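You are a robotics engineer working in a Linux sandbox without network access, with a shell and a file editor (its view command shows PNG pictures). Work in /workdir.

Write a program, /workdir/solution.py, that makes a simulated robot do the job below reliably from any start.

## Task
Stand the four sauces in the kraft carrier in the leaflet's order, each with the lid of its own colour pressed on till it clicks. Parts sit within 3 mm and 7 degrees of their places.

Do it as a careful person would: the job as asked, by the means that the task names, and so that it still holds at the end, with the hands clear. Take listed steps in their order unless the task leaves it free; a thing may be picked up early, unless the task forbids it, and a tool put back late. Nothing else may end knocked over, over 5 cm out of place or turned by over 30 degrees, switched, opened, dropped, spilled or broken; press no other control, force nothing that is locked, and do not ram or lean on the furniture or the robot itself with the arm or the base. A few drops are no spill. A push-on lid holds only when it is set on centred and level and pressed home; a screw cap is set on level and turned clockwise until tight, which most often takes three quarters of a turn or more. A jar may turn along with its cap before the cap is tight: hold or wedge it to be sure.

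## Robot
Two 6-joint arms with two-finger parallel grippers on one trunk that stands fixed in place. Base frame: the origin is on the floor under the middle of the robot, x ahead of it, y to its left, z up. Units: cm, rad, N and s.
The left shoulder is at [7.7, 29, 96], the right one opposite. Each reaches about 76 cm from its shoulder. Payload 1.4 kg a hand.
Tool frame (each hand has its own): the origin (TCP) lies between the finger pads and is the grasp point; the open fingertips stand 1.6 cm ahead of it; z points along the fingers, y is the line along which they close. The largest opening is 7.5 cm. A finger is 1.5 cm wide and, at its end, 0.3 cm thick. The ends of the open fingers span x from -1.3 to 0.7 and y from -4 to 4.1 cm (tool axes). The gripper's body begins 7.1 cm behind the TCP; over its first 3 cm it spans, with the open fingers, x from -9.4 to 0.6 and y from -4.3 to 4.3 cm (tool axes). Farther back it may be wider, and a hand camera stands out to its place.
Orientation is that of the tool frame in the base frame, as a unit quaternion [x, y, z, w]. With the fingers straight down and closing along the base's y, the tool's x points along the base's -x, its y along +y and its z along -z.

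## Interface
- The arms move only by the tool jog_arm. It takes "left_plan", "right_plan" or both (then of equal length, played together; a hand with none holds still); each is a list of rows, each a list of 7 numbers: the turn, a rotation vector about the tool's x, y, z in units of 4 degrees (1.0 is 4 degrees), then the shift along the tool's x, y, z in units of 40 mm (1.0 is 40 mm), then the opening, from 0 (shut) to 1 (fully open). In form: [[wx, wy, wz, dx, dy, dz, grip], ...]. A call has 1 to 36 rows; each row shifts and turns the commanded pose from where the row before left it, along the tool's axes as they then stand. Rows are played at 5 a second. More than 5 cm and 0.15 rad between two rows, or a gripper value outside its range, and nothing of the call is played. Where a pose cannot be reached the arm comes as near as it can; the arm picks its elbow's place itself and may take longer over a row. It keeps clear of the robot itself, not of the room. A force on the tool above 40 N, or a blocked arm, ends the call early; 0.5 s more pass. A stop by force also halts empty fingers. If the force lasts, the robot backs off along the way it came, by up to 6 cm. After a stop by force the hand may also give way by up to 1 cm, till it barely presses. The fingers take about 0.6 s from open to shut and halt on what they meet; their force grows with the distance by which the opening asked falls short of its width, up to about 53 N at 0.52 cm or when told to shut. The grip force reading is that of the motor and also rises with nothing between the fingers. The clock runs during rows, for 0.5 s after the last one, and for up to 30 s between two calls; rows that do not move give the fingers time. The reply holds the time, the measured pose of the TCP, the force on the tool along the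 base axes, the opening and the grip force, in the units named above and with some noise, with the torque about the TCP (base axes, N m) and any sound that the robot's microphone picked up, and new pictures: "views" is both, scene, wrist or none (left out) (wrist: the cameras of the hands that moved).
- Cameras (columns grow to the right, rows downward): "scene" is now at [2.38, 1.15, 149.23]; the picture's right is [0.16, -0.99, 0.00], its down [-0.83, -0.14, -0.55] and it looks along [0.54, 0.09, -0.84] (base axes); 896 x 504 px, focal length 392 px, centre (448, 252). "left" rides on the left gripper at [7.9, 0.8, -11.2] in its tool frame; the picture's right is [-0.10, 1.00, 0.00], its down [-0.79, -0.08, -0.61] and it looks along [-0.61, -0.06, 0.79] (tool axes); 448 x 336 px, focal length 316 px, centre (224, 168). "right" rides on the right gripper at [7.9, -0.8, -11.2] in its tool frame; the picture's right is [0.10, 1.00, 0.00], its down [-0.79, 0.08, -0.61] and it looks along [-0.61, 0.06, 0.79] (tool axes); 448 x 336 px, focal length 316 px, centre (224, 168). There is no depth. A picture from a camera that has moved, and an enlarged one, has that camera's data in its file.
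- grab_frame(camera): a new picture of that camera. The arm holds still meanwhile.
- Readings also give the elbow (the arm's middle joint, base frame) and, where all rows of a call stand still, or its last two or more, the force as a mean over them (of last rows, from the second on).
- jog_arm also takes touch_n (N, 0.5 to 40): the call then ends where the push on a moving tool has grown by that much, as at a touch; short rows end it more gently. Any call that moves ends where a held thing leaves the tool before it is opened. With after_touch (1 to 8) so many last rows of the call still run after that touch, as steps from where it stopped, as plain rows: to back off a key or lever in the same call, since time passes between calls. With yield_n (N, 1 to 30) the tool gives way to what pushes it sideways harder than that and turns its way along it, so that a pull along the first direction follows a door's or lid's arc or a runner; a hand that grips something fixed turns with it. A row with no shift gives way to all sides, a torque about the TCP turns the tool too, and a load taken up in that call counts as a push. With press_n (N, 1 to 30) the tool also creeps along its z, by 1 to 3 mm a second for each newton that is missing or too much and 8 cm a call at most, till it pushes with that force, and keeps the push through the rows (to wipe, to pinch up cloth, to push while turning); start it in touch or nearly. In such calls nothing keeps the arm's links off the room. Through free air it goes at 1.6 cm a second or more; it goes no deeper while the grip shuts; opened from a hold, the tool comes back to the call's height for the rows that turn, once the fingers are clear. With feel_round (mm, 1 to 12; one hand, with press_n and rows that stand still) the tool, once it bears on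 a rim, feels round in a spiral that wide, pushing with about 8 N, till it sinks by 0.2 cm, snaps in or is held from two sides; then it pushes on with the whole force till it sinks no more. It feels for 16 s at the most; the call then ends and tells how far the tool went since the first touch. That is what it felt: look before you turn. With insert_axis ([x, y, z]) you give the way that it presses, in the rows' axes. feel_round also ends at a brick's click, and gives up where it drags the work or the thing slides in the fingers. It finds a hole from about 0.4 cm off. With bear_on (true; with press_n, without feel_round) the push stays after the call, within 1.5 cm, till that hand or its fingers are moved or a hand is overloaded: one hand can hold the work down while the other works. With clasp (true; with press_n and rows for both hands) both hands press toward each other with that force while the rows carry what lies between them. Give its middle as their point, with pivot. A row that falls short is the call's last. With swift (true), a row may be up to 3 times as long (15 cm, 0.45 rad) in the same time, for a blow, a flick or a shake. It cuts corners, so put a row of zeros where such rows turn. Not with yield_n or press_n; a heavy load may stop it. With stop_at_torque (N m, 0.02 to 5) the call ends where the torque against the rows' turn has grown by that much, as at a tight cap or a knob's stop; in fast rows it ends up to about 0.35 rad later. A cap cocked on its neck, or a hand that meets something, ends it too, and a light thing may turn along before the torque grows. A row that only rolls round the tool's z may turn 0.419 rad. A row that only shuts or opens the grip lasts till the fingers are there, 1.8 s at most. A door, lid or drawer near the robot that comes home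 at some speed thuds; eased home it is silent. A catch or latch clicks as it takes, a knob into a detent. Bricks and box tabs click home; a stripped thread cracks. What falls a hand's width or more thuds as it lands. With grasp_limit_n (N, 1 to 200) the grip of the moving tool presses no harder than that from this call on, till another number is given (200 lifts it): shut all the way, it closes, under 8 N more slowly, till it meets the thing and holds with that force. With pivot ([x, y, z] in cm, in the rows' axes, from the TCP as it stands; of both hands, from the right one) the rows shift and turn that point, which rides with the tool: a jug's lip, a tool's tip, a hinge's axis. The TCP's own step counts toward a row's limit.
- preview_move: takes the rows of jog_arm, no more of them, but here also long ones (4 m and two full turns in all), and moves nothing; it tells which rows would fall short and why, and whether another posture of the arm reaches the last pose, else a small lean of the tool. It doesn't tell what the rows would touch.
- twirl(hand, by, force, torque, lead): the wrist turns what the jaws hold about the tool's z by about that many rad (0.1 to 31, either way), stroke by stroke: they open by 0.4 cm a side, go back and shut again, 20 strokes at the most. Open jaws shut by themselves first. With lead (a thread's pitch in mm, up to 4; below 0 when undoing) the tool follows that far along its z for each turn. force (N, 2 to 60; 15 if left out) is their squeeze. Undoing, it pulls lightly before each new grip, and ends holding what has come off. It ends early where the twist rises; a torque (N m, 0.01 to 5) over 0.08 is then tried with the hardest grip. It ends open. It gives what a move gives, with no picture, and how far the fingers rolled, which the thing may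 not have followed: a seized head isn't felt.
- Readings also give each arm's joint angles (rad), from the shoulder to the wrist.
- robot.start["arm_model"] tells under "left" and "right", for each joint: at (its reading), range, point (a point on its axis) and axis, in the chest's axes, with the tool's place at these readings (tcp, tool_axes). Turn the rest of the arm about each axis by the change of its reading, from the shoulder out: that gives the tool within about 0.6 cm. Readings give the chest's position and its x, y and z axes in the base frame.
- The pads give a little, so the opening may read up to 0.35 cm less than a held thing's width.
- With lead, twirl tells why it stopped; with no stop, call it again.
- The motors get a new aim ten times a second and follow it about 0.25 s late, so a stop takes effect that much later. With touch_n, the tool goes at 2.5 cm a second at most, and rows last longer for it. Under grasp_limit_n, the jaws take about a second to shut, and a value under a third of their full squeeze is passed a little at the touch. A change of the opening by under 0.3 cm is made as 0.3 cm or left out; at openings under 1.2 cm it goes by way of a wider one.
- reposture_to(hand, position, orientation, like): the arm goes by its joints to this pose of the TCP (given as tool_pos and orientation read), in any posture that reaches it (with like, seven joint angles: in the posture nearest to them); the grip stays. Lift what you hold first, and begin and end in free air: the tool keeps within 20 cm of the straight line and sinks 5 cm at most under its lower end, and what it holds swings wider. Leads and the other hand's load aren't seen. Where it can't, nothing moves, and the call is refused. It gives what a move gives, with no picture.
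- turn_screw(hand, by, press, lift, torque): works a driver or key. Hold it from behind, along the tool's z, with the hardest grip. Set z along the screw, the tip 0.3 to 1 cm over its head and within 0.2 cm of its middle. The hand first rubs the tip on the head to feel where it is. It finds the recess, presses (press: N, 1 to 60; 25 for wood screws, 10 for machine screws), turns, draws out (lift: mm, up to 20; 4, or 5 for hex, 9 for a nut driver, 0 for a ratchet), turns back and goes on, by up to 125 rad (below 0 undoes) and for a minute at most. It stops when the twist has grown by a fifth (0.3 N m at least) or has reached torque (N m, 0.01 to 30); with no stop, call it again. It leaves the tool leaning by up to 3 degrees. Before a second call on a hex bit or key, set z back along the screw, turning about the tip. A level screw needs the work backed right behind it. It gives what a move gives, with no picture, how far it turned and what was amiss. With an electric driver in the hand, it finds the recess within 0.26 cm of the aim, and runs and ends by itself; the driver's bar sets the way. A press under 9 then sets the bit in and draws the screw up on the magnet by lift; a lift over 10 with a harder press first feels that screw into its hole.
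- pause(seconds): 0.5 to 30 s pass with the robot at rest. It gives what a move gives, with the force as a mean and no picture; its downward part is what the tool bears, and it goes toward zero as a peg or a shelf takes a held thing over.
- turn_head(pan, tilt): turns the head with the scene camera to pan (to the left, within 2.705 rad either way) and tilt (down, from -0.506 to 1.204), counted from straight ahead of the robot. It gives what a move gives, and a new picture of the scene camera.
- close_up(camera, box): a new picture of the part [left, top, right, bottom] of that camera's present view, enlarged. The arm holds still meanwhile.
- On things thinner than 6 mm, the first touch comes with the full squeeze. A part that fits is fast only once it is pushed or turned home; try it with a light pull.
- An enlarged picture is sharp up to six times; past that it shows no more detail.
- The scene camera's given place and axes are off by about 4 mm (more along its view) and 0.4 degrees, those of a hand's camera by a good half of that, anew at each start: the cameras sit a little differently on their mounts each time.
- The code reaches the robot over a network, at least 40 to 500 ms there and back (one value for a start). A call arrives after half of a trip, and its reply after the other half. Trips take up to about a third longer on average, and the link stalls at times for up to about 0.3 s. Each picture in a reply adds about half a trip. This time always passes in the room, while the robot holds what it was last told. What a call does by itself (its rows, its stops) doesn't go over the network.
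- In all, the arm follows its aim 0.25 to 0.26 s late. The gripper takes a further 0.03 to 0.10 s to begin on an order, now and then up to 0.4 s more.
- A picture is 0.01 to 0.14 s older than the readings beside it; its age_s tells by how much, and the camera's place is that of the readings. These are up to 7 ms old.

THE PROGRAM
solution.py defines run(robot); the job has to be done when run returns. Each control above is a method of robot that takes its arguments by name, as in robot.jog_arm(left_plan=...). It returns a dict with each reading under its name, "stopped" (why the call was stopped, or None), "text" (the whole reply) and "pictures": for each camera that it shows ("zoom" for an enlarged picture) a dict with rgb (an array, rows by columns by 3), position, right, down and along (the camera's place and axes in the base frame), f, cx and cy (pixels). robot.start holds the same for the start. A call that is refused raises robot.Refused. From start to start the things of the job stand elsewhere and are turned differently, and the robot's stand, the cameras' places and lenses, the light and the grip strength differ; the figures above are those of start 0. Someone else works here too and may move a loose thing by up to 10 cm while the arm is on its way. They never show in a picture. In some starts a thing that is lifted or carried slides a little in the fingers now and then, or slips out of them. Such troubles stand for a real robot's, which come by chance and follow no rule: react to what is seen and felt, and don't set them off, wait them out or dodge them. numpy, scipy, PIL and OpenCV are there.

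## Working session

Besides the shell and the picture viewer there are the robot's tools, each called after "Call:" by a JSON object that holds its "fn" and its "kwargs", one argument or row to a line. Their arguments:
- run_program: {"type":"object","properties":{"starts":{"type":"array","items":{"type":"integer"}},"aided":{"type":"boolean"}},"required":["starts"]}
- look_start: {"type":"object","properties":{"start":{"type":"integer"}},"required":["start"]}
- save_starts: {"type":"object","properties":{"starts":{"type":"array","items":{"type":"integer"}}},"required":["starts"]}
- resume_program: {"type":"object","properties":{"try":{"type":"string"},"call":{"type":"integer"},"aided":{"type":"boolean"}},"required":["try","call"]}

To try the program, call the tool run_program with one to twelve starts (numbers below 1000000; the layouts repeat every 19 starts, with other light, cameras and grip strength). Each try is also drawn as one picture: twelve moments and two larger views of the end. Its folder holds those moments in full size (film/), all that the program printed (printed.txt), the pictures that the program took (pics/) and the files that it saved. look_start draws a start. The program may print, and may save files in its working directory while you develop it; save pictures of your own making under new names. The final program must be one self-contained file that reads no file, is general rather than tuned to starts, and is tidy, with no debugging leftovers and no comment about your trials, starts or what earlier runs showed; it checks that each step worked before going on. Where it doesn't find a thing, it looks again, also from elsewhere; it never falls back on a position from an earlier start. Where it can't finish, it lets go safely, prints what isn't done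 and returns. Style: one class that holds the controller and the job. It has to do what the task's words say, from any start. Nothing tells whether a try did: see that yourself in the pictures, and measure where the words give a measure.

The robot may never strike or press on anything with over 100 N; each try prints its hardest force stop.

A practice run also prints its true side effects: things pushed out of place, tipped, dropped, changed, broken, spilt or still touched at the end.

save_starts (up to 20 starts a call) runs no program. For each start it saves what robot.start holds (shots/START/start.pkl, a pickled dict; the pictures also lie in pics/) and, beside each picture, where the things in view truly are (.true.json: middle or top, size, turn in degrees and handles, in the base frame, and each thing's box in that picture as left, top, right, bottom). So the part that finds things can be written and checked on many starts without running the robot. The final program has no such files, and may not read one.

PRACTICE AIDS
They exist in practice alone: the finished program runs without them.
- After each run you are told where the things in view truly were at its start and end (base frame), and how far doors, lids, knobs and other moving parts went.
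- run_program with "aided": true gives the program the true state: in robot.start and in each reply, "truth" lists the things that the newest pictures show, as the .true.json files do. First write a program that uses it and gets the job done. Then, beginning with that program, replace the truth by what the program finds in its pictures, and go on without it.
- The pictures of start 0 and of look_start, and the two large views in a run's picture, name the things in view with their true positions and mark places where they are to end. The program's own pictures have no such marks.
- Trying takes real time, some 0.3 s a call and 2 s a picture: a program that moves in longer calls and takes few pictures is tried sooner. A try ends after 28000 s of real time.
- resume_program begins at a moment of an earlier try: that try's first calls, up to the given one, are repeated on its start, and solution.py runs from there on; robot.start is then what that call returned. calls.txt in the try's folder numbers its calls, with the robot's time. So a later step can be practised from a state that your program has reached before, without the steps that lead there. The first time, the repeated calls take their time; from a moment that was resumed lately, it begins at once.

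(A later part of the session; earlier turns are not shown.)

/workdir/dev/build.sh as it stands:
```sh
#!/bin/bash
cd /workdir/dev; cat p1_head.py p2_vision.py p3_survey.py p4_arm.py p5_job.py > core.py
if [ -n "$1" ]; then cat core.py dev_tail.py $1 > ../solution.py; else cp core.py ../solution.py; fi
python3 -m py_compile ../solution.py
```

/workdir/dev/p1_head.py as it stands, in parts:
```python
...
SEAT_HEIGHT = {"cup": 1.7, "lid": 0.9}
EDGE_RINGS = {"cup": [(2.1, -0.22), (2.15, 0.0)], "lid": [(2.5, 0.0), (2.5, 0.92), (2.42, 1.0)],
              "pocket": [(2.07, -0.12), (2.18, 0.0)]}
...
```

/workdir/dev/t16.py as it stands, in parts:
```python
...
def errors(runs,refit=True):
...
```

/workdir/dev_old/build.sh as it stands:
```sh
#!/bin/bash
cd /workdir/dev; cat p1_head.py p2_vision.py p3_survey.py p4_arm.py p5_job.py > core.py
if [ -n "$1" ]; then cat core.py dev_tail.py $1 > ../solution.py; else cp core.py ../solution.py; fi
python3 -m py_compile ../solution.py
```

```bash
cd /workdir/dev && cat p5_job.py
```

```text
# ---------------------------------------------------------------- the job

HANDS = ("left", "right")
SIDE = {"left": 1, "right": -1}
FRICTION = np.array([0.008, 0.033, 0.013, 0.021, 0.017, 0.016])
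BACKLASH = np.array([0.0034, 0.002, 0.001, 0.001, 0.0027, 0.002])
STIFFNESS = np.array([80.0, 80.0, 80.0, 10.0, 10.0, 10.0]) * 100

# Where a thing is taken: the point of the tool, and that point's height over the thing's origin.
GRASP = {"cup": (np.array([-0.3, 0, 0.5]), 0.0), "lid": (np.array([0.15, 0, 1.25]), 0.5)}
GRIP_FORCE = {"cup": 10, "lid": 28, "carrier": 10}
LEANS = np.array([10, 15, 20, 25, 30]) * DEG
EASY_REACH = 55.5


class SauceJob:
    def __init__(self, robot):
        self.robot, self.state = robot, robot.start
        self.chain = {hand: make_chain(robot.start, hand) for hand in HANDS}
        self.hand_camera = {hand: make_view(robot.start["pictures"][hand]) for hand in HANDS}
        self.mount = {hand: relative(self.reading(hand), Pose(view.origin, view.axes))
                      for hand, view in self.hand_camera.items()}
        self.aim = {hand: self.reading(hand) for hand in HANDS}
        self.links = {hand: self.motors(hand) for hand in HANDS}
        self.misreading = {hand: np.zeros(6) for hand in HANDS}
        self.lead = {hand: np.array([-FRICTION, FRICTION]) for hand in HANDS}
        self.opening = {hand: FULL_OPENING for hand in HANDS}
        self.held = {hand: None for hand in HANDS}
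        self.aim_lost = set()
        self.head, self.order, self.carrier = None, None, None
        self.trays, self.table_edge = [], None
        self.loose, self.contents, self.cups, self.clicked, self.clicks = {}, {}, {}, set(), 0

    # ------------------------------------------------------------ readings

    def call(self, control, **arguments):
        reply = getattr(self.robot, control)(**arguments)
        self.clicks += any(word in str(reply.get("heard")) for word in ("snap", "click"))
        if "left_tool_pos" in reply:
            self.state = reply
            for hand in HANDS:
                motors = self.motors(hand)
                self.links[hand] = np.clip(self.links[hand], motors - BACKLASH, motors + BACKLASH)
        return reply

    def reading(self, hand):
        return Pose(np.array(self.state[hand + "_tool_pos"]),
                    Rotation.from_quat(self.state[hand + "_orientation"]).as_matrix())

    def motors(self, hand):
        angles = np.array(self.state[hand + "_joint angles"])[JOINTS]
        tool, jacobian = forward(self.chain[hand], angles)
        return angles + np.linalg.pinv(jacobian[:3]) @ (self.reading(hand).p - tool.p)

    def angles(self, hand):
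        return self.links[hand] + self.misreading[hand]

    def tool(self, hand):
        """The tool's true pose, as far as the pictures have shown it."""
        return forward(self.chain[hand], self.angles(hand))[0]

    def width(self, hand):
        return self.state[hand + "_grip_width"]

    # ------------------------------------------------------------ moving

    def play(self, hand, commands, rests=1, **options):
        """Send joint commands as rows of the tool's motion."""
        grip, rows = self.opening[hand] / FULL_OPENING, []
        for angles in commands:
            aim, goal = self.aim[hand], forward(self.chain[hand], angles)[0]
            spin, shift = turn_vector(aim.R.T @ goal.R), goal.p - aim.p
            count = int(max(np.linalg.norm(spin) / 0.14, np.linalg.norm(shift) / 4.8)) + 1
            for k in range(count):
                axes = aim.R @ turn(spin * k / count)
                rows.append([*(spin / count / (4 * DEG)), *(shift @ axes / count / 4), grip])
            self.aim[hand] = goal
        rows = np.array(rows + [[0] * 6 + [grip]] * rests).tolist()
        for k in range(0, len(rows), 36):
            reply = self.call("jog_arm", **{hand + "_plan": rows[k:k + 36]}, **options)
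            if reply["stopped"] or "out of reach" in reply["text"]:
                self.aim[hand] = self.reading(hand)
                self.aim_lost.add(hand)
                raise RuntimeError(reply["stopped"] or "the arm fell short")
        return reply

    def command(self, hand):
        return inverse(self.chain[hand], self.aim[hand], self.motors(hand))

    def drive(self, hand, path, learn=True):
        """Lead the joints along a path of true angles.

        A joint only moves once its command is ahead of it by its friction and backlash, so each
        command leads by that much. The leads are learnt from where the joints come to rest.
        """
        low, high = self.lead[hand] + [-BACKLASH, BACKLASH]
        links, start = self.links[hand], self.links[hand]
        lead, commands = np.clip(self.command(hand) - links, low, high), []
        for angles in path:
            step = angles - self.misreading[hand] - links
            lead = np.clip(lead + step * (high - low) / 0.003, low, high)
            if not commands:
                commands.append(links + lead)
            links = links + step
            commands.append(links + lead)
        self.play(hand, commands, rests=2)
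        if learn:
            lag = commands[-1] - self.motors(hand)
            for row, limit in enumerate((low, high)):
                moved = (lead == limit) & (np.abs(self.links[hand] - start) > 0.002)
                self.lead[hand][row] += 0.35 * moved * (lag - self.lead[hand][row])

    def move(self, hand, *goals, speed=14.0, learn=True):
        """Move the tool through poses along straight lines."""
        pose, angles, path = self.tool(hand), self.angles(hand), []
        for goal in goals:
            spin, shift = turn_vector(goal.R @ pose.R.T), goal.p - pose.p
            seconds = max(np.linalg.norm(shift) / speed, np.linalg.norm(spin) / 0.45)
            for part in (1 - np.cos(np.linspace(0, np.pi, int(5 * seconds) + 3)[1:])) / 2:
                between = Pose(pose.p + part * shift, turn(part * spin) @ pose.R)
                angles = inverse(self.chain[hand], between, angles)
                if angles is None:
                    raise RuntimeError("a pose is out of reach")
                path.append(angles)
            pose = goal
        self.drive(hand, path, learn)

    def nudge(self, hand, point, goal, tolerance):
        """Bring a point of the tool over a goal with the wrist, whose joints move most finely."""
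        for _ in range(7):
            tool, jacobian = forward(self.chain[hand], self.angles(hand))
            miss = (goal - placed(tool, point))[:2]
            if np.linalg.norm(miss) < tolerance:
                break
            levers = jacobian[:3, 3:5] + np.cross(jacobian[3:, 3:5].T, tool.R @ point).T
            change = np.zeros(6)
            change[3:5] = np.clip(np.linalg.solve(levers[:2], miss), -0.04, 0.04)
            self.drive(hand, [self.angles(hand) + change * part for part in (0.5, 1)])

    def press(self, hand, most):
        """Push straight down, ever harder, till it clicks. Tells whether it did."""
        start, clicks = self.command(hand), self.clicks
        give = -forward(self.chain[hand], self.angles(hand))[1][2] / STIFFNESS
        for force in np.arange(3, most + 1, 3):
            self.play(hand, [start + give * (force - 1.5), start + give * force])
            if self.clicks > clicks:
                break
        self.play(hand, [start + give * force * part for part in (0.75, 0.5, 0.25, 0)])
        return self.clicks > clicks

    def grip(self, hand, opening, force=None):
        self.opening[hand] = min(opening, FULL_OPENING)
        self.play(hand, [], rests=4, **({"grasp_limit_n": force} if force else {}))

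    def rise(self, hand, height, speed=8.0):
        tool = self.tool(hand)
        if tool.p[2] < height:
            self.move(hand, Pose(np.r_[tool.p[:2], height], tool.R), speed=speed, learn=False)

    def renew_aim(self, hand):
        """After a stop the commanded pose is unknown: command the pose that is read."""
        here = self.reading(hand)
        self.call("reposture_to", hand=hand, position=here.p.tolist(),
                  orientation=Rotation.from_matrix(here.R).as_quat().tolist(),
                  like=list(self.state[hand + "_joint angles"]))
        self.aim[hand] = here
        self.aim_lost.discard(hand)

    def park(self, hand):
        self.rise(hand, TABLE + 7)
        self.move(hand, Pose(np.array([24.0, 43 * SIDE[hand], TABLE + 23]), tool_axes(0, 0)),
                  speed=18)
        self.misreading[hand] = np.zeros(6)

    # ------------------------------------------------------------ looking with the head

    def head_view(self, middle, half):
        """An enlarged view of the head camera on a box of space."""
        corners = middle + np.array(list(itertools.product((-1, 1), repeat=3))) * half
        pixels = project(self.head, corners)
        size = self.head.rgb.shape[1::-1]
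        box = np.clip([pixels.min(axis=0), pixels.max(axis=0)], 0, size).astype(int)
        reply = self.call("close_up", camera="scene", box=box.ravel().tolist())
        return make_view(reply["pictures"]["zoom"])._replace(origin=self.head.origin)

    def survey(self, pan):
        """Find the carrier, what it holds and what lies about."""
        self.head = make_view(self.call("turn_head", pan=pan, tilt=0.95)["pictures"]["scene"])
        if self.order is None:
            self.order = read_order(self.head_view([81, 5, TABLE + 13], [9, 27, 13]))
        if self.order is None:
            raise RuntimeError("the leaflet cannot be read")
        self.find_carrier()
        self.find_loose()
        if self.table_edge is None:
            self.find_trays()

    def find_carrier(self):
        rough = spot_carrier(self.head)
        if rough is None:
            raise RuntimeError("the carrier is not to be seen")
        ahead = yaw_of(self.carrier.R[:, 0]) if self.cups else -np.pi / 2
        rough = upright(rough.p, ahead + wrapped(yaw_of(rough.R[:, 0]) - ahead, np.pi))
        view = self.head_view(rough.p, np.abs(rough.R[:, :2]) @ (CARRIER_HALF + 2) + 2 * UP)
        fit = locate(view, carrier_outline(self.contents), rough, 1.0, (2, 1.5, 0.1 * DEG, 0.2),
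                     np.array([-3, 0, 3]) * DEG)
        if fit.share < 0.4:
            raise RuntimeError("the carrier is not to be made out")
        # The carrier stands on the table; that tells how far the camera is off along its view.
        ray = fit.pose.p - view.origin
        error = ray * (rough.p[2] - fit.pose.p[2]) / ray[2]
        self.head, view = (seen._replace(origin=seen.origin + error) for seen in (self.head, view))
        self.carrier = upright(fit.pose.p + error, yaw_of(fit.pose.R[:, 0]))
        found = {k: seated_thing(view, self.carrier, k) for k in range(4)}
        self.contents = {k: thing for k, thing in found.items() if thing}
        self.cups = {k: colour if kind == "cup" else self.cups.get(k, colour)
                     for k, (kind, colour) in self.contents.items()}

    def find_loose(self):
        self.loose, views = {}, []
        seats = [seat_of(self.carrier, "cup", k).p for k in self.contents]
        for colour in COLOURS:
            missing = {kind for kind in RADIUS if (kind, colour) not in self.contents.values()}
            missing -= {"cup"} if colour in self.cups.values() else set()
            spots = [spot for spot in spot_colour(self.head, colour)
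                     if spot[0] > 18 and min(self.distance(hand, spot) for hand in HANDS) < 66
                     and all(np.linalg.norm((spot - seat)[:2]) > 3 for seat in seats)]
            for spot in spots[:6]:
                if not missing:
                    break
                around = spot + 4.5 * compass(8)
                view = next((view for view in views if in_sight(view, around).all()), None)
                if view is None:
                    view = self.head_view(spot, [14, 14, 1])
                    views.append(view)
                kind, fit = loose_thing(view, colour, spot)
                if kind in missing:
                    missing.remove(kind)
                    self.loose[kind, colour] = upright(fit.pose.p)

    def find_trays(self):
        for kind in RADIUS:
            places = [pose.p for (sort, _), pose in self.loose.items() if sort == kind]
            if len(places) > 1:
                self.trays.append(spot_tray(self.head, places))
        self.table_edge = spot_table_edge(self.head, placed(self.carrier, CARRIER_RIM)[:, 0].min())

    # ------------------------------------------------------------ looking with a hand

    def hand_view(self, hand, zoom_on=None, zoom=1.5):
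        """A view of a hand's camera from where it truly is, with the hand masked out."""
        tool = self.tool(hand)
        camera = composed(tool, self.mount[hand])
        if zoom_on is None:
            picture = self.call("grab_frame", camera=hand)["pictures"][hand]
        else:
            whole = self.hand_camera[hand]._replace(origin=camera.p, axes=camera.R)
            size = np.array(whole.rgb.shape[1::-1])
            corner = np.clip(project(whole, zoom_on) - size / zoom / 2, 0, size - size / zoom)
            box = np.r_[corner, corner + size / zoom].astype(int).tolist()
            picture = self.call("close_up", camera=hand, box=box)["pictures"]["zoom"]
        view = make_view(picture)._replace(origin=camera.p, axes=camera.R)
        inner = np.array([0, self.width(hand) / 2, 0])
        finger = np.vstack([FINGER + inner, FINGER * [1, 0, 1] + inner])
        parts = [placed(tool, part) for part in (finger, finger * [1, -1, 1], PALM)]
        return hidden(view, parts, 0.15)

    def take_bearings(self, hand, view, seen, known):
        """Correct the tool's pose so that a thing it sees lies where it is known to."""
        spin = known.R @ seen.R.T
        tool = self.tool(hand)
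        angles = inverse(self.chain[hand], Pose(known.p + spin @ (tool.p - seen.p), spin @ tool.R),
                         self.angles(hand))
        if angles is None:
            raise RuntimeError("the picture does not agree with the arm's readings")
        self.misreading[hand] = angles - self.links[hand]
        return view._replace(origin=known.p + spin @ (view.origin - seen.p), axes=spin @ view.axes)

    def sight_thing(self, hand, thing, known, first=False):
        view = self.hand_view(hand, None if first else known.p)
        span, doubt = (2.5, (3, 2, 4 * DEG, 0.001)) if first else (0.6, (1, 1, 1 * DEG, 0.001))
        fit = locate(view, round_outline(*thing), known, span, doubt)
        if fit.share < 0.5 or colour_of(view, thing[0], fit.pose) != thing[1]:
            raise RuntimeError(f"the {thing[1]} {thing[0]} is not where it was")
        self.take_bearings(hand, view, fit.pose, known)

    def sight_held(self, hand, view):
        """Find how the thing sits in the fingers. Gives the view with the thing masked out."""
        thing, grasp = self.held[hand]
        tool = self.tool(hand)
        whole = view._replace(free=np.ones_like(view.free))
        fit = locate(whole, round_outline(*thing), composed(tool, grasp), 0.6,
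                     (0.5, 0.5, 3 * DEG, 0.001))
        if fit.share < 0.4:
            raise RuntimeError(f"the {thing[1]} {thing[0]} is not as it was in the fingers")
        self.held[hand] = thing, relative(tool, fit.pose)
        return hidden(view, [body_points(thing[0], fit.pose)], 0.1)

    def sight_carrier(self, hand, view, first=False):
        outline = carrier_outline(self.contents)
        if first:
            fit = locate(view, outline, self.carrier, 2.5, (2, 2, 4 * DEG, 5 * DEG),
                         np.array([-4, 0, 4]) * DEG)
        else:
            fit = locate(view, outline, self.carrier, 0.5, (0.3, 0.3, 1 * DEG, 2 * DEG))
        if fit.share < 0.4:
            raise RuntimeError("the carrier is not where it was")
        return self.take_bearings(hand, view, fit.pose, self.carrier)

    # ------------------------------------------------------------ planning

    def distance(self, hand, point):
        return np.linalg.norm((point - self.chain[hand].points[0])[:2])

    def reaches(self, hand, *goals):
        chain = self.chain[hand]
        angles = np.r_[yaw_of(goals[0].p - chain.points[0]) * chain.axes[0, 2], 0.6, 1.4, 0.9, 1.57, 0]
        for goal in goals:
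            angles = inverse(chain, goal, angles)
            if angles is None or np.any(angles < chain.low) or np.any(angles > chain.high):
                return False
        return True

    def room(self, points, but=None):
        """How far points keep from the cups and lids that reach up to them."""
        things = [(kind, pose) for (kind, _), pose in self.loose.items()]
        things += [(kind, seat_of(self.carrier, kind, k)) for k, (kind, _) in self.contents.items()]
        gaps = [5.0]
        for kind, pose in things:
            if but is None or np.linalg.norm((pose.p - but.p)[:2]) > 2:
                low = points[points[:, 2] < pose.p[2] + BODY_RINGS[kind][-1][1] + 0.3]
                gaps += list(np.linalg.norm((low - pose.p)[:, :2], axis=1) - RADIUS[kind])
        return min(gaps)

    def best_axes(self, hand, kind, pose, lean):
        """Tool axes that reach a thing's place with room for the fingers, or None."""
        radial, best = yaw_of(pose.p - self.chain[hand].points[0]), (0.1, None)
        for offset in np.array([0, 15, -15, 30, -30, 45, -45, 60, -60]) * DEG:
            R = tool_axes(radial + offset, lean)
            tips = placed(grasp_pose(kind, pose, R), finger_tips(2 * RADIUS[kind] + 1.6))
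            low = tips[tips[:, 2] < self.carrier.p[2]]
            room = min([self.room(tips, pose), *outside_box(self.carrier, CARRIER_HALF, low)])
            merit = min(room, 1.0) - 0.3 * abs(offset)
            if merit > best[0] and self.reaches(hand, *(grasp_pose(kind, pose, R, rise)
                                                       for rise in (0, 7))):
                best = (merit, R)
        return best[1]

    def plan_carry(self, kind, source, target):
        """A hand and its axes at both ends. They lean alike, so that the thing stays level."""
        for lean in LEANS:
            for hand in HANDS if source.p[1] > 0 else HANDS[::-1]:
                axes = [self.best_axes(hand, kind, pose, lean) for pose in (source, target)]
                if all(R is not None for R in axes):
                    return hand, *axes
        return None

    def free_places(self, kind):
        """Places where a thing can stand clear of all else, the nearest to both arms first."""
        spots = [np.array([x, y, TABLE]) for x in np.arange(self.table_edge + 6, 52, 2.0)
                 for y in np.arange(-40, 41, 2.0)]
        places = []
        for spot in sorted(spots, key=lambda spot: max(self.distance(hand, spot) for hand in HANDS)):
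            rims = np.array([outside_box(tray, TRAY_HALF, spot) for tray in self.trays] + [9])
            if (self.room(spot[None]) > 5 and np.abs(rims).min() > 4
                    and outside_box(self.carrier, CARRIER_HALF, spot) > 7):
                places.append(upright(spot + (FOOT[kind] + TRAY_FLOOR * (rims.min() < 0)) * UP))
        return places

    def stretch(self, carrier):
        """How far the arms have to reach for the carrier's pockets."""
        pockets = placed(carrier, np.outer(POCKETS[[0, -1]], [1, 0, 0]))
        return max(self.distance(hand, pocket) for pocket in pockets for hand in HANDS)

    def room_for_carrier(self, carrier):
        rim = placed(carrier, CARRIER_RIM)
        return min(self.room(rim - CARRIER_HEIGHT * UP), rim[:, 0].min() - self.table_edge,
                   *(outside_box(tray, TRAY_HALF, rim).min() for tray in self.trays))

    def plan_slide(self):
        """The least slide that brings the carrier within easy reach, with a hand and a hold."""
        yaw = yaw_of(self.carrier.R[:, 0])
        slides = list(itertools.product(np.arange(-21, 4, 1.5), np.arange(-12, 13, 1.5),
                                        np.arange(-75, 76, 15) * DEG))
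        slid = lambda slide, part: upright(self.carrier.p + part * np.r_[slide[:2], 0],
                                           yaw + part * slide[2])
        costs = [max(self.stretch(slid(slide, 1)), EASY_REACH - 3)
                 + 0.08 * (np.hypot(*slide[:2]) + 12 * abs(slide[2])) for slide in slides]
        room = min(self.room_for_carrier(self.carrier), 1.5) - 0.1
        for k in np.argsort(costs):
            if costs[k] > self.stretch(self.carrier) - 1:
                break
            path = [slid(slides[k], part) for part in np.linspace(0, 1, 7)]
            if all(self.room_for_carrier(pose) > room for pose in path[::-1]):
                for hold, width in carrier_holds(self.contents):
                    for hand in HANDS:
                        poses = [composed(pose, hold) for pose in path[::3]]
                        poses += [Pose(pose.p + 7 * UP, pose.R) for pose in poses[::-2]]
                        if self.reaches(hand, *poses):
                            return hand, hold, width, path
        return None

    # ------------------------------------------------------------ handling

    def slide_carrier(self, hand, hold, width, path):
        at = lambda rise: composed(upright(rise * UP), composed(self.carrier, hold))
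        self.opening[hand] = min(width + 1.6, FULL_OPENING)
        self.move(hand, at(7))
        self.sight_carrier(hand, self.hand_view(hand), first=True)
        self.move(hand, at(2), speed=6)
        self.sight_carrier(hand, self.hand_view(hand))
        self.nudge(hand, np.zeros(3), at(0).p, 0.1)
        self.move(hand, at(0), speed=3)
        self.sight_carrier(hand, self.hand_view(hand))
        hold = relative(self.carrier, self.tool(hand))
        self.grip(hand, 0, GRIP_FORCE["carrier"])
        if abs(self.width(hand) - width) > 0.6:
            raise RuntimeError("the fingers missed the carrier")
        self.move(hand, *(composed(pose, hold) for pose in path[2::2]), speed=6, learn=False)
        self.carrier = path[-1]
        self.grip(hand, width + 1.6)
        self.rise(hand, TABLE + 7, speed=5)
        self.park(hand)

    def pick(self, hand, thing, pose, R):
        kind = thing[0]
        self.opening[hand] = 2 * RADIUS[kind] + 1.8
        self.move(hand, grasp_pose(kind, pose, R, 6))
        self.sight_thing(hand, thing, pose, first=True)
        self.move(hand, grasp_pose(kind, pose, R, 2.2), speed=8)
        self.sight_thing(hand, thing, pose)
        goal = grasp_pose(kind, pose, R)
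        self.nudge(hand, GRASP[kind][0], pose.p, 0.3)
        for _ in range(3):
            self.move(hand, goal, speed=4, learn=False)
            self.sight_thing(hand, thing, pose)
            if np.all(np.abs((self.tool(hand).p - goal.p) @ R) < (0.3, 0.4, 0.3)):
                break
        grasp = relative(self.tool(hand), pose)
        self.grip(hand, 0, GRIP_FORCE[kind])
        if abs(self.width(hand) - 2 * RADIUS[kind]) > 0.6:
            raise RuntimeError(f"the fingers missed the {thing[1]} {kind}")
        self.held[hand] = thing, grasp
        self.sight_held(hand, self.hand_view(hand, pose.p))

    def over(self, hand, place, R, rise):
        """The tool's pose, close to the axes R, that holds its thing level over a place."""
        grasp = self.held[hand][1]
        R = turn(np.cross(R @ grasp.R[:, 2], UP)) @ R
        return Pose(place.p + rise * UP - R @ grasp.p, R)

    def held_off(self, hand, place):
        """The pose of the thing in a hand, seen from a place."""
        return relative(upright(place.p), composed(self.tool(hand), self.held[hand][1]))

    def line_up(self, hand, seat, first=False):
        view = self.sight_held(hand, self.hand_view(hand, None if first else seat.p, 1.3))
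        return self.sight_carrier(hand, view, first)

    def let_go(self, hand):
        self.grip(hand, self.width(hand) + 1.3)
        self.held[hand] = None
        self.rise(hand, self.tool(hand).p[2] + 4, speed=5)

    def carry(self, hand, place, R, least_rise):
        """Carry the held thing to above a place, just high enough to clear all else."""
        (kind, _), grasp = self.held[hand]
        height = TABLE + FOOT[kind] + 5.5
        self.rise(hand, height - (self.tool(hand).R @ grasp.p)[2])
        self.move(hand, self.over(hand, place, R, max(height - place.p[2], least_rise)))

    def put_down(self, hand):
        """Set the held thing down on a free place."""
        (kind, _), grasp = self.held[hand]
        lean = np.arccos(-grasp.R[2, 2])
        for place in self.free_places(kind):
            R = self.best_axes(hand, kind, place, lean)
            if R is not None:
                self.carry(hand, place, R, 0)
                self.move(hand, self.over(hand, place, R, -0.4), speed=3, learn=False)
                return self.let_go(hand)
        raise RuntimeError("there is no free place")

    def set_cup(self, hand, seat, R):
        self.move(hand, self.over(hand, seat, R, 2.5), speed=6)
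        self.line_up(hand, seat)
        self.nudge(hand, self.held[hand][1].p, seat.p, 0.1)
        self.move(hand, self.over(hand, seat, R, -0.2), speed=2.5, learn=False)
        self.line_up(hand, seat)
        off = self.held_off(hand, seat)
        return np.linalg.norm(off.p[:2]) < 0.35 and off.p[2] < 0.4 and lean_of(off.R) < 8 * DEG

    def set_lid(self, hand, seat, R):
        self.move(hand, self.over(hand, seat, R, 1.4), speed=5)
        self.line_up(hand, seat)
        self.nudge(hand, self.held[hand][1].p, seat.p, 0.05)
        clicks = self.clicks
        self.move(hand, self.over(hand, seat, R, 0.2), speed=2, learn=False)
        self.line_up(hand, seat)
        return self.clicks > clicks or self.press(hand, 30)

    def fetch(self, kind, pocket):
        """Bring a pocket its cup, or that cup its lid."""
        colour = self.order[pocket]
        thing, seat = (kind, colour), seat_of(self.carrier, kind, pocket)
        home = next((k for k, content in self.contents.items() if content == thing), None)
        source = self.loose.get(thing) if home is None else seat_of(self.carrier, kind, home)
        if source is None:
            raise RuntimeError(f"the {colour} {kind} is not to be seen")
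        direct = self.plan_carry(kind, source, seat)
        plan = direct or self.plan_carry(kind, source, source)
        if plan is None:
            raise RuntimeError(f"no hand reaches the {colour} {kind}")
        hand, R_source, R_seat = plan
        self.pick(hand, thing, source, R_source)
        self.loose.pop(thing, None)
        if home is not None:
            self.contents[home] = "cup", self.cups[home]
            if kind == "cup":
                del self.contents[home], self.cups[home]
        if direct:
            self.carry(hand, seat, R_seat, 4.0)
            self.set_home(hand, pocket, seat, R_seat)
        else:
            self.put_down(hand)
        self.park(hand)

    def set_home(self, hand, pocket, seat, R):
        kind, colour = self.held[hand][0]
        view = self.line_up(hand, seat, first=True)
        if kind == "lid" and colour_of(view, "cup", seat_of(self.carrier, "cup", pocket)) != colour:
            raise RuntimeError(f"the {colour} cup is not where it was")
        for _ in range(3):
            if (self.set_cup if kind == "cup" else self.set_lid)(hand, seat, R):
                self.contents[pocket], self.cups[pocket] = (kind, colour), colour
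                self.clicked |= {colour} if kind == "lid" else set()
                return self.let_go(hand)
            self.move(hand, self.over(hand, seat, R, 3.5), speed=4)
            self.line_up(hand, seat)
        raise RuntimeError(f"the {colour} {kind} does not go home")

    # ------------------------------------------------------------ the job as a whole

    def steps_left(self):
        """The leaflet's steps that are still to do: all the cups, then all the lids."""
        order = self.order or [None] * 4
        return ([("cup", k) for k, colour in enumerate(order) if self.cups.get(k, "") != colour]
                + [("lid", k) for k, colour in enumerate(order)
                   if self.contents.get(k) != ("lid", colour) or colour not in self.clicked])

    def clear_hands(self):
        """Put down what is held and take both hands out of the way."""
        for hand in HANDS:
            if self.held[hand] and self.width(hand) < 2 * RADIUS[self.held[hand][0][0]] - 1:
                self.held[hand] = None
            if not self.held[hand] and self.opening[hand] == 0:
                self.grip(hand, self.width(hand) + 1.3)
            self.rise(hand, TABLE + 9)
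            if hand in self.aim_lost:
                self.renew_aim(hand)
            if self.held[hand]:
                self.put_down(hand)
            self.park(hand)

    def work(self):
        troubles, cleared = 0, False
        for _ in range(30):
            try:
                if not cleared:
                    self.clear_hands()
                    cleared = True
                self.survey((0.0, 0.3, -0.3)[troubles % 3])
                steps = self.steps_left()
                if not steps:
                    return
                slide = self.stretch(self.carrier) > EASY_REACH and self.plan_slide()
                if slide:
                    self.slide_carrier(*slide)
                else:
                    self.fetch(*steps[0])
                troubles = 0
            except (RuntimeError, self.robot.Refused) as trouble:
                print("Trouble:", trouble)
                troubles, cleared = troubles + 1, False
                if troubles > 4:
                    break
        self.clear_hands()
```

```bash
cd /workdir/dev && cat dev_tail.py e6.py cases.py sheet.py t13.py t16.py; ls ../runs
```

```text
# ---------------------------------------------------------------- dev harness
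import pickle, traceback, sys, time
np.set_printoptions(precision=2, suppress=True, linewidth=170)
STD = {'stopped', 'text', 'truth', 'pictures', 'time', 'chest position', 'chest axes', 'head pan, tilt', 'taken'}
VERBOSE = False
CASES = []; JOB = None
_round, _carrier, _locate, _seated = round_outline, carrier_outline, locate, seated_thing
def round_outline(kind, colour, offset=(0, 0, 0), count=72):
    o = _round(kind, colour, offset, count); o.spec = ('round', kind, colour); return o
def carrier_outline(contents):
    o = _carrier(contents); o.spec = ('carrier', dict(contents)); return o
def overlay(view, outline, fit, text):
    im = np.clip(view.rgb * 190, 0, 255).astype(np.uint8)
    im[cv2.morphologyEx(view.free, cv2.MORPH_GRADIENT, np.ones((2, 2))) > 0] = (60, 60, 255)
    P = traced(view, outline, fit.pose)[0]
    for u in project(view, P[in_sight(view, P)]): cv2.circle(im, tuple(np.round(u).astype(int).tolist()), 1, (0, 255, 255), -1)
    cv2.putText(im, text, (4, 16), 0, 0.55, (255, 0, 255), 2)
    return im
def locate(view, outline, expected, span, doubt, yaws=(0,)):
    fit = _locate(view, outline, expected, span, doubt, yaws)
    who = sys._getframe(1).f_code.co_name
    k = len(CASES)
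    CASES.append(dict(who=who, pic=JOB.pic, origin=view.origin, axes=view.axes, free=np.packbits(view.free), spec=outline.spec,
                      expected=tuple(expected), span=span, doubt=doubt, yaws=yaws, fit=(tuple(fit.pose), fit.share, fit.seen), T=dict(JOB.T)))
    if who != 'loose_thing':
        print(f' [{k}] {who} c{JOB.n} share {fit.share:.2f} seen {fit.seen:.2f} dp', fit.pose.p - expected.p, 'dw', turn_vector(fit.pose.R @ expected.R.T) / DEG)
        cv2.imwrite(f'fit{k:03d}.jpg', overlay(view, outline, fit, f'{k} {who} {fit.share:.2f}')[..., ::-1])
    return fit
SHORT = lambda n: n.split()[0] + ('_lid' if 'sauce lid' in n else '_cup' if 'portion' in n else '')
class Dev(SauceJob):
    def __init__(self, robot):
        global JOB
        JOB = self; self.log = []; self.T = {t['name']: t for t in robot.start.get('truth') or []}; self.n = 0; self.pic = None; self.pics = []
        super().__init__(robot)
    def call(self, control, **a):
        r = super().call(control, **a); self.n += 1
        for t in r.get('truth') or []: self.T[t['name']] = t
        ex = {k: v for k, v in r.items() if k not in STD and not k.startswith(('left_', 'right_')) and 'joints allow' not in k and 'times; it' not in k}
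        if ex or r.get('stopped'): print('  !!', self.n, control, r.get('stopped'), ex)
        for p in r.get('pictures', {}).values():
            self.pic = len(self.pics); self.pics.append({**p, 'rgb': cv2.imencode('.png', p['rgb'])[1], 'call': self.n, 'control': control, 'args': a, 'T': dict(self.T)})
        self.log.append((control, a, {k: v for k, v in r.items() if k not in ('pictures', 'truth')}))
        return r
    def drive(self, hand, path, learn=True):
        super().drive(hand, path, learn)
        if VERBOSE: print(f'   drive {self.n}', 'dq', np.round(1000 * (self.angles(hand) - path[-1])).astype(int), 'dp', self.tool(hand).p - forward(self.chain[hand], path[-1])[0].p)
    def nudge(self, hand, point, goal, tol):
        n = self.n; m0 = placed(self.tool(hand), point) - goal
        super().nudge(hand, point, goal, tol)
        print('   nudge', self.n - n, m0, '->', placed(self.tool(hand), point) - goal)
    def line_up(self, hand, seat, first=False):
        v = super().line_up(hand, seat, first); o = self.held_off(hand, seat)
        print('   off', o.p, 'lean %.1f' % (lean_of(o.R) / DEG), 'F', self.state[hand + '_ft_force']); return v
    def press(self, hand, most):
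        n = len(self.log); ok = super().press(hand, most)
        print('   press', ok, [tuple(round(f) for f in r[hand + '_ft_force']) for _, _, r in self.log[n:]]); return ok
    def grip(self, hand, opening, force=None):
        super().grip(hand, opening, force); print('   grip', hand, opening, force, '->', self.width(hand), self.state[hand + '_gripper_force'])
    def plan_carry(self, kind, source, target):
        r = super().plan_carry(kind, source, target)
        if r is None: print('PLAN none', source.p, target.p); return None
        h, a, b = r
        off = [round(wrapped(yaw_of(-R[:, 0]) - yaw_of(p.p - self.chain[h].points[0])) / DEG) for R, p in ((a, source), (b, target))]
        print('PLAN', kind, h, 'lean %.0f' % (np.arccos(-a[2, 2]) / DEG), off, source.p, target.p); return h, a, b
    def plan_slide(self):
        t = time.time(); r = super().plan_slide()
        print('SLIDE %.1fs' % (time.time() - t), self.stretch(self.carrier), r and (r[0], r[1].p, r[2], r[3][-1].p, round(yaw_of(r[3][-1].R[:, 0]) / DEG), self.stretch(r[3][-1])))
        return r
    def survey(self, pan):
        try: super().survey(pan)
        finally:
            if self.carrier: print('SURVEY c%d t=%.0f' % (self.n, self.state['time']), self.carrier.p, round(yaw_of(self.carrier.R[:, 0]) / DEG), self.contents, sorted(c[0] + k[0] for k, c in self.loose))
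            self.true()
    def true(self):
        c = self.T.get('kraft cup carrier')
        if not c: return
        C = upright(c['centre'], c['yaw'] * DEG); out = []
        for n, t in self.T.items():
            if 'sauce' in n:
                q = (np.array(t['centre']) - C.p) @ C.R
                if abs(q[1]) < 4 and abs(q[0]) < 13: out.append(f"{SHORT(n)} {q[0] - POCKETS[np.abs(POCKETS - q[0]).argmin()]:.2f},{q[1]:.2f},z{t['centre'][2]} t{t['tilt']}")
                elif t['tilt'] > 3: out.append(f"{SHORT(n)} TILT {t['tilt']} {t['centre']}")
        print('   TRUE carrier', c['centre'], c['yaw'], c['tilt'], ' | '.join(out))
    def save(self): pickle.dump(dict(log=self.log, pics=self.pics, cases=CASES), open('log.pkl', 'wb'))
VERBOSE = True
def run(robot):
    j = Dev(robot)
    try: j.work()
    except Exception: traceback.print_exc(file=sys.stdout)
    print('LEFT', j.steps_left())
    j.save()
    print((' ' * 99 + '\n') * 40)
from core import *
import pickle, glob
np.set_printoptions(precision=2, suppress=True, linewidth=170)
_L={}
def log(run):
    if run not in _L: _L[run]=pickle.load(open(f'/workdir/runs/{run}/log.pkl','rb'))
    return _L[run]
def picture(run,k):
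    p=dict(log(run)['pics'][k]); p['rgb']=cv2.imdecode(p['rgb'],1); return p
def case(run,k):
    c=log(run)['cases'][k]; p=picture(run,c['pic']); v=make_view(p)
    free=np.unpackbits(c['free'])[:v.free.size].reshape(v.free.shape)
    v=v._replace(origin=c['origin'],axes=c['axes'],free=free)
    o=round_outline(*c['spec'][1:]) if c['spec'][0]=='round' else carrier_outline(c['spec'][1])
    return c,v,o,p
def draw(v,o,pose,text='',scale=1,rgb=None,dots=True):
    im=np.clip((v.rgb[...,:3]*190 if rgb is None else rgb),0,255).astype(np.uint8)
    im=cv2.resize(im,None,fx=scale,fy=scale,interpolation=cv2.INTER_CUBIC)
    P=traced(v,o,pose)[0]
    if dots:
      for u in project(v,P[in_sight(v,P)]): cv2.circle(im,tuple(np.round((u+.5)*scale-.5).astype(int).tolist()),1,(0,255,255),-1)
    cv2.putText(im,text,(4,16),0,0.55,(255,0,255),2); return im
def sheet(ims,n=4,name='a',size=None):
    if size: ims=[cv2.resize(i,size,interpolation=cv2.INTER_AREA) for i in ims]
    h=max(i.shape[0] for i in ims);w=max(i.shape[1] for i in ims)
    W=np.zeros((h*((len(ims)+n-1)//n),w*min(n,len(ims)),3),np.uint8)
    for k,i in enumerate(ims): W[k//n*h:k//n*h+i.shape[0],k%n*w:k%n*w+i.shape[1]]=i
    cv2.imwrite(f'/workdir/pics/{name}.png',W[...,::-1])
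import sys,glob
from PIL import Image
ims=[];run=None
for a in sys.argv[1:]:
    if 'start' in a: run=a; continue
    for k in range(int(a.split('-')[0]),int(a.split('-')[-1])+1):
        for f in glob.glob(f'/workdir/runs/{run}/fit{k:03d}.jpg'):
            im=Image.open(f); im.thumbnail((448,336)); ims.append(im)
n=min(4,len(ims));W=Image.new('RGB',(448*n,336*((len(ims)+n-1)//n)))
for k,i in enumerate(ims):W.paste(i,((k%n)*448,(k//n)*336))
W.save('/workdir/pics/a.png')
# seated things in head views versus truth
from cases import *
import sys
ims=[];good=[];bad=[]
for run in sys.argv[1:]:
  for k,c in enumerate(log(run)['cases']):
    if c['who']!='find_carrier': continue
    c,v,o,p=case(run,k); e=Pose(*c['expected']); f=locate(v,o,e,c['span'],c['doubt'],c['yaws'])
    ray=f.pose.p-v.origin; err=ray*(78-f.pose.p[2])/ray[2]; v=v._replace(origin=v.origin+err); C=upright(f.pose.p+err,yaw_of(f.pose.R[:,0]))
    T=p['T']; tc=T['kraft cup carrier']; off=np.array(tc['centre'])-C.p
    for j in range(4):
        s=seat_of(C,'cup',j).p+off; tr=None
        for n,t in sorted(T.items(),key=lambda x:x[1]['centre'][2]):
            if 'sauce' in n and np.hypot(*(np.array(t['centre'])-s)[:2])<1 and t['centre'][2]<80: tr=('lid' if 'lid' in n else 'cup',n.split()[0])
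        got=seated_thing(v,C,j)
        if tr:
            st=seat_of(C,tr[0],j); ff=refine(v,round_outline(*tr),st,st,(0.3,0.1,1*DEG,1.0)); good.append(ff.share)
        if got!=tr:
            print(run,k,j,'true',tr,'got',got,tr and ('%.2f'%ff.share,ff.pose.p-st.p,colour_of(v,tr[0],st)),'carrier %.2f'%f.share)
            u=project(v,seat_of(C,'cup',j).p).astype(int); im=draw(v,round_outline(*(tr or got)),ff.pose if tr else seat_of(C,got[0],j),'',2)
            ims.append(np.pad(im,((150,150),(150,150),(0,0)))[2*u[1]:2*u[1]+300,2*u[0]:2*u[0]+300])
print(len(good),np.percentile(good,[0,5,25,50,75]))
if ims: sheet(ims[:12],6)
# estimated (held - carrier) against truth, in (outward, left, up)
from cases import *
import core, sys
def errors(runs,refit=True):
  rows=[]
  for run in runs:
    L=log(run)['cases']
    for k,c in enumerate(L[:-1]):
      if c['who']!='sight_held' or L[k+1]['who']!='sight_carrier' or L[k+1]['pic']!=c['pic']: continue
      c,v,o,p=case(run,k); c2,v2,o2,_=case(run,k+1)
      if refit:
        f=locate(v,o,Pose(*c['expected']),c['span'],c['doubt']); g=refine(v2,o2,Pose(*c2['fit'][0]),Pose(*c2['expected']),c2['doubt'],(0.15,0.1))
      else: f=Fit(Pose(*c['fit'][0]),*c['fit'][1:]); g=Fit(Pose(*c2['fit'][0]),*c2['fit'][1:])
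      kind,col=c['spec'][1:]; T=p['T']; tc=T['kraft cup carrier']
      t=[t for n,t in T.items() if n.startswith(col) and ('sauce lid' if kind=='lid' else 'portion') in n][0]
      yaw=yaw_of(g.pose.R[:,0]); TC=upright([*tc['centre'][:2],78],yaw+wrapped(tc['yaw']*DEG-yaw,np.pi))
      centre=placed(f.pose,[0,0,-1.7 if kind=='cup' else 0.5])
      e=relative(g.pose,upright(centre)).p-relative(TC,upright(t['centre'])).p; e=TC.R@e
      h=centre-v.origin; h[2]=0; h/=np.linalg.norm(h)
      rows.append((run,k,kind,col,e@h,e@np.cross(UP,h),e[2],f.share,g.share,t['centre'][2],t['tilt'],lean_of(g.pose.R.T@f.pose.R)/DEG))
  return rows
if __name__=='__main__':
  R=errors(sys.argv[2:],sys.argv[1]=='r')
  for kind in ('cup','lid'):
    for col in COLOURS:
      A=np.array([r[4:] for r in R if r[2]==kind and r[3]==col])
      if len(A): print(kind,col,len(A),'median',np.median(A[:,:3],axis=0),'sd',A[:,:3].std(axis=0),'share',np.percentile(A[:,3],[5,50]),'carrier',np.percentile(A[:,4],[5,50]))
  for r in R:
    if np.linalg.norm(r[4:7])>float(__import__('os').environ.get('TH',9)): print(r[:4],np.array(r[4:]))
002_start6
003_start6
004_start6
005_start6
006_start11
006_start6
007_start6
008_start6
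009_start1
009_start7
010_start0
010_start1
010_start13
010_start7
```

```bash
cd /workdir/dev && nproc && cat > t17.py <<'EOF'
from t16 import *
import multiprocessing as mp, itertools
runs=['010_start0','010_start1','010_start7','010_start13']
def job(rings):
    core.EDGE_RINGS['cup']=rings
    R=[r for r in errors(runs) if r[2]=='cup']
    A=np.array([r[4:] for r in R])
    return rings,np.median(A[:,:3],axis=0),np.percentile(np.abs(A[:,:3]-np.median(A[:,:3],axis=0)),80,axis=0),np.percentile(A[:,3],[5,50]),np.median(A[:,-1]),len(A)
if __name__=='__main__':
    S=[[(2.1,-.22),(2.15,0)],[(2.08,-.22),(2.05,0)],[(2.05,-.22),(2.0,0)],[(2.05,-.22),(2.1,0)],[(2.0,-.22),(2.1,0)],[(2.05,-.4),(2.1,0)],[(2.05,-.1),(2.05,0)],[(2.0,-.3),(2.0,0)]]
    with mp.Pool(4) as p:
        for r in p.imap(job,S): print(*r,flush=True)
EOF
OMP_NUM_THREADS=1 timeout 560 python3 t17.py
```

```text
2
[(2.1, -0.22), (2.15, 0)] [ 0.41 -0.02 -0.42] [0.18 0.1  0.27] [0.46 0.96] 0.8879737091970876 65
[(2.08, -0.22), (2.05, 0)] [ 0.2  -0.03 -0.24] [0.26 0.1  0.23] [0.45 0.89] 1.234236977794371 65
[(2.05, -0.22), (2.0, 0)] [ 0.01 -0.02 -0.07] [0.22 0.11 0.28] [0.49 0.88] 1.4637755694619736 65
[(2.05, -0.22), (2.1, 0)] [ 0.15 -0.02 -0.17] [0.22 0.1  0.24] [0.46 0.96] 0.8786893299780607 65
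[(2.0, -0.22), (2.1, 0)] [-0.08 -0.03  0.03] [0.24 0.1  0.26] [0.46 0.9 ] 1.015692301557741 65
[(2.05, -0.4), (2.1, 0)] [ 0.09 -0.02 -0.01] [0.27 0.1  0.22] [0.39 0.94] 2.1173014815314652 65
[(2.05, -0.1), (2.05, 0)] [ 0.14 -0.02 -0.24] [0.21 0.1  0.28] [0.46 0.88] 1.4198045979422007 65
[(2.0, -0.3), (2.0, 0)] [-0.2  -0.03  0.16] [0.23 0.1  0.19] [0.42 0.94] 1.7453049699073897 65
```

```bash
cd /workdir/dev && sed -i 's/"cup": \[(2.1, -0.22), (2.15, 0.0)\]/"cup": [(2.02, -0.22), (2.1, 0.0)]/' p1_head.py && ./build.sh e6.py && TH=0.01 python3 t16.py r 010_start0 010_start1 010_start7 010_start13 | grep -v "'lid'" | cut -c1-150
```

```text
cup red 25 median [ 0.04 -0.06 -0.1 ] sd [0.28 0.09 0.29] share [0.5 0.9] carrier [0.69 0.82]
cup yellow 22 median [ 0.01  0.04 -0.07] sd [0.64 0.1  0.26] share [0.47 0.88] carrier [0.7  0.84]
cup green 9 median [ 0.01 -0.07 -0.04] sd [0.07 0.08 0.13] share [0.93 0.94] carrier [0.66 0.74]
cup black 9 median [ 0.01 -0.11 -0.  ] sd [0.24 0.14 0.08] share [0.97 0.99] carrier [0.52 0.7 ]
lid red 4 median [ 0.12 -0.17  0.04] sd [0.24 0.05 0.23] share [0.54 0.62] carrier [0.7  0.81]
lid yellow 3 median [ 0.09 -0.12  0.08] sd [0.06 0.04 0.16] share [0.64 0.64] carrier [0.65 0.78]
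lid green 1 median [-0.14  0.18  0.04] sd [0. 0. 0.] share [0.61 0.61] carrier [0.76 0.76]
('010_start0', 68, 'cup', 'red') [ 0.11 -0.02 -0.27  0.93  0.66 83.1   1.    0.62]
('010_start0', 70, 'cup', 'red') [ 0.14 -0.01 -0.2   0.96  0.68 81.1   1.    0.15]
('010_start0', 72, 'cup', 'red') [ 0.05 -0.09 -0.22  0.99  0.76 78.6   1.    0.36]
('010_start0', 74, 'cup', 'red') [ 0.14 -0.03 -0.22  0.93  0.73 81.7   2.    1.56]
('010_start0', 76, 'cup', 'red') [ 0.15 -0.01 -0.19  0.96  0.73 81.1   1.    0.33]
('010_start0', 78, 'cup', 'red') [ 0.05 -0.13 -0.25  0.97  0.89 78.5   1.    0.35]
('010_start0', 118, 'cup', 'yellow') [ 0.18 -0.02 -0.09  0.89  0.71 83.6   1.    3.25]
('010_start0', 120, 'cup', 'yellow') [ 0.18  0.05 -0.1   0.96  0.78 80.6   1.    1.66]
('010_start0', 122, 'cup', 'yellow') [ 0.09 -0.01 -0.09  0.96  0.72 78.5   2.    1.07]
('010_start0', 143, 'cup', 'green') [ 0.01 -0.09 -0.38  0.97  0.71 83.5   2.    1.58]
('010_start0', 145, 'cup', 'green') [ 0.04 -0.09 -0.09  0.99  0.65 80.8   1.    1.11]
('010_start0', 147, 'cup', 'green') [ 0.08  0.02 -0.03  0.99  0.81 78.4   1.    0.84]
('010_start0', 166, 'cup', 'black') [ 0.01 -0.06  0.02  0.99  0.7  83.3   1.    2.96]
('010_start0', 168, 'cup', 'black') [ 0.17 -0.06 -0.09  0.97  0.69 80.5   2.    1.45]
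('010_start0', 170, 'cup', 'black') [ 0.   -0.08 -0.09  0.99  0.67 78.6   3.    1.17]
('010_start1', 42, 'cup', 'red') [-0.06 -0.06  0.12  0.62  0.89 83.1   2.    1.94]
('010_start1', 44, 'cup', 'red') [ 0.06 -0.06  0.06  0.76  0.92 80.6   0.    0.38]
('010_start1', 46, 'cup', 'red') [-0.18  0.13 -0.01  0.71  0.95 78.4   1.    0.43]
('010_start1', 67, 'cup', 'yellow') [ 0.19  0.06 -0.13  0.93  0.88 83.1   2.    1.97]
('010_start1', 69, 'cup', 'yellow') [ 0.18  0.04 -0.13  0.99  0.93 81.1   1.    0.16]
('010_start1', 71, 'cup', 'yellow') [ 0.07 -0.02 -0.12  1.    0.89 78.1   1.    0.44]
('010_start1', 92, 'cup', 'red') [ 0.07 -0.13 -0.01  0.82  0.77 83.6   2.    1.44]
('010_start1', 94, 'cup', 'red') [ 0.08 -0.14 -0.06  0.9   0.77 81.8   1.    0.37]
('010_start1', 96, 'cup', 'red') [ 0.16 -0.09 -0.18  0.94  0.77 79.4  15.   16.07]
('010_start1', 98, 'cup', 'red') [ 0.04  0.03 -0.02  0.99  0.9  81.7   1.    1.4 ]
('010_start1', 100, 'cup', 'red') [ 0.01  0.05 -0.05  1.    0.85 80.5   1.    0.71]
('010_start1', 102, 'cup', 'red') [-0.76 -0.01 -0.1   0.5   0.8  78.3  16.    0.59]
('010_start1', 104, 'cup', 'red') [ 0.61  0.04 -0.96  0.5   0.86 82.4  18.    1.38]
('010_start1', 106, 'cup', 'red') [-0.11 -0.22 -0.53  0.5   0.83 81.9  18.    1.96]
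('010_start1', 108, 'cup', 'red') [ 0.86 -0.07 -1.05  0.43  0.85 78.5  18.    1.63]
('010_start1', 110, 'cup', 'red') [-0.07 -0.26 -0.51  0.5   0.82 82.2  18.    1.22]
('010_start7', 60, 'cup', 'red') [-0.05 -0.14  0.01  0.94  0.78 83.6   2.    2.54]
('010_start7', 62, 'cup', 'red') [-0.1  -0.01  0.08  0.86  0.77 80.    1.    0.88]
('010_start7', 64, 'cup', 'red') [-0.07 -0.02  0.03  0.88  0.89 78.4   0.    0.23]
('010_start7', 85, 'cup', 'yellow') [-0.09 -0.08 -0.09  0.85  0.69 84.    1.    1.77]
('010_start7', 87, 'cup', 'yellow') [-0.05 -0.02  0.02  0.96  0.79 80.4   0.    0.63]
('010_start7', 89, 'cup', 'yellow') [ 0.07  0.08 -0.05  0.96  0.89 78.    0.    0.73]
('010_start7', 109, 'cup', 'green') [-0.07  0.03 -0.1   0.94  0.67 83.6   1.    2.1 ]
('010_start7', 111, 'cup', 'green') [-0.15  0.04  0.13  0.94  0.74 80.6   1.    0.53]
('010_start7', 113, 'cup', 'green') [ 0.04  0.09 -0.04  1.    0.77 78.2   1.    0.48]
('010_start7', 132, 'cup', 'yellow') [ 0.   -0.02 -0.11  0.92  0.81 83.4   2.    1.21]
('010_start7', 134, 'cup', 'yellow') [ 0.02  0.05 -0.01  0.94  0.8  80.8   1.    0.48]
('010_start7', 136, 'cup', 'yellow') [ 0.27  0.43 -0.87  0.36  0.7  78.6  27.    7.34]
('010_start7', 138, 'cup', 'yellow') [-1.1   0.03  0.28  0.53  0.87 82.   18.    3.38]
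('010_start7', 140, 'cup', 'yellow') [-1.35  0.06  0.23  0.53  0.83 80.8  14.    0.87]
('010_start7', 142, 'cup', 'yellow') [-1.27  0.05  0.38  0.47  0.9  78.3  14.    0.25]
('010_start7', 144, 'cup', 'yellow') [-1.43  0.01  0.31  0.49  0.9  81.5  15.    1.06]
('010_start7', 146, 'cup', 'yellow') [-1.25 -0.04  0.25  0.53  0.77 79.9  15.    0.28]
('010_start7', 148, 'cup', 'yellow') [-1.24  0.05  0.36  0.6   0.88 78.3  13.    0.84]
('010_start7', 150, 'cup', 'yellow') [-1.3   0.05  0.29  0.54  0.87 81.4  13.    0.57]
('010_start13', 45, 'cup', 'red') [-0.05 -0.08 -0.13  0.89  0.72 83.3   1.    1.79]
('010_start13', 47, 'cup', 'red') [-0.13 -0.06 -0.02  0.97  0.84 80.9   1.    0.31]
('010_start13', 49, 'cup', 'red') [-0.06  0.1   0.02  0.96  0.9  78.3   1.    0.33]
('010_start13', 72, 'cup', 'yellow') [ 0.04  0.05 -0.09  0.86  0.84 83.    2.    2.54]
('010_start13', 74, 'cup', 'yellow') [ 0.01 -0.01 -0.06  0.88  0.81 80.7   1.    0.1 ]
('010_start13', 76, 'cup', 'yellow') [ 0.08 -0.   -0.12  0.93  0.86 78.5   1.    0.53]
('010_start13', 97, 'cup', 'green') [-0.03 -0.11  0.03  0.93  0.79 82.9   2.    2.73]
('010_start13', 99, 'cup', 'green') [-0.06 -0.13  0.    0.94  0.73 80.4   1.    0.59]
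('010_start13', 101, 'cup', 'green') [ 0.08 -0.07 -0.14  0.93  0.8  78.5   1.    0.46]
('010_start13', 120, 'cup', 'black') [-0.14 -0.07  0.15  0.97  0.83 82.8   1.    2.91]
('010_start13', 122, 'cup', 'black') [ 0.67 -0.53  0.1   0.99  0.41 80.5   3.    0.19]
('010_start13', 124, 'cup', 'black') [ 0.07 -0.16 -0.05  1.    0.74 79.7   2.    3.44]
('010_start13', 126, 'cup', 'black') [-0.09 -0.11 -0.    0.97  0.78 81.6   2.    0.57]
('010_start13', 128, 'cup', 'black') [-0.17 -0.12  0.05  0.99  0.68 81.2   3.    1.07]
('010_start13', 130, 'cup', 'black') [ 0.03 -0.14 -0.07  1.    0.71 78.6   3.    1.24]
```

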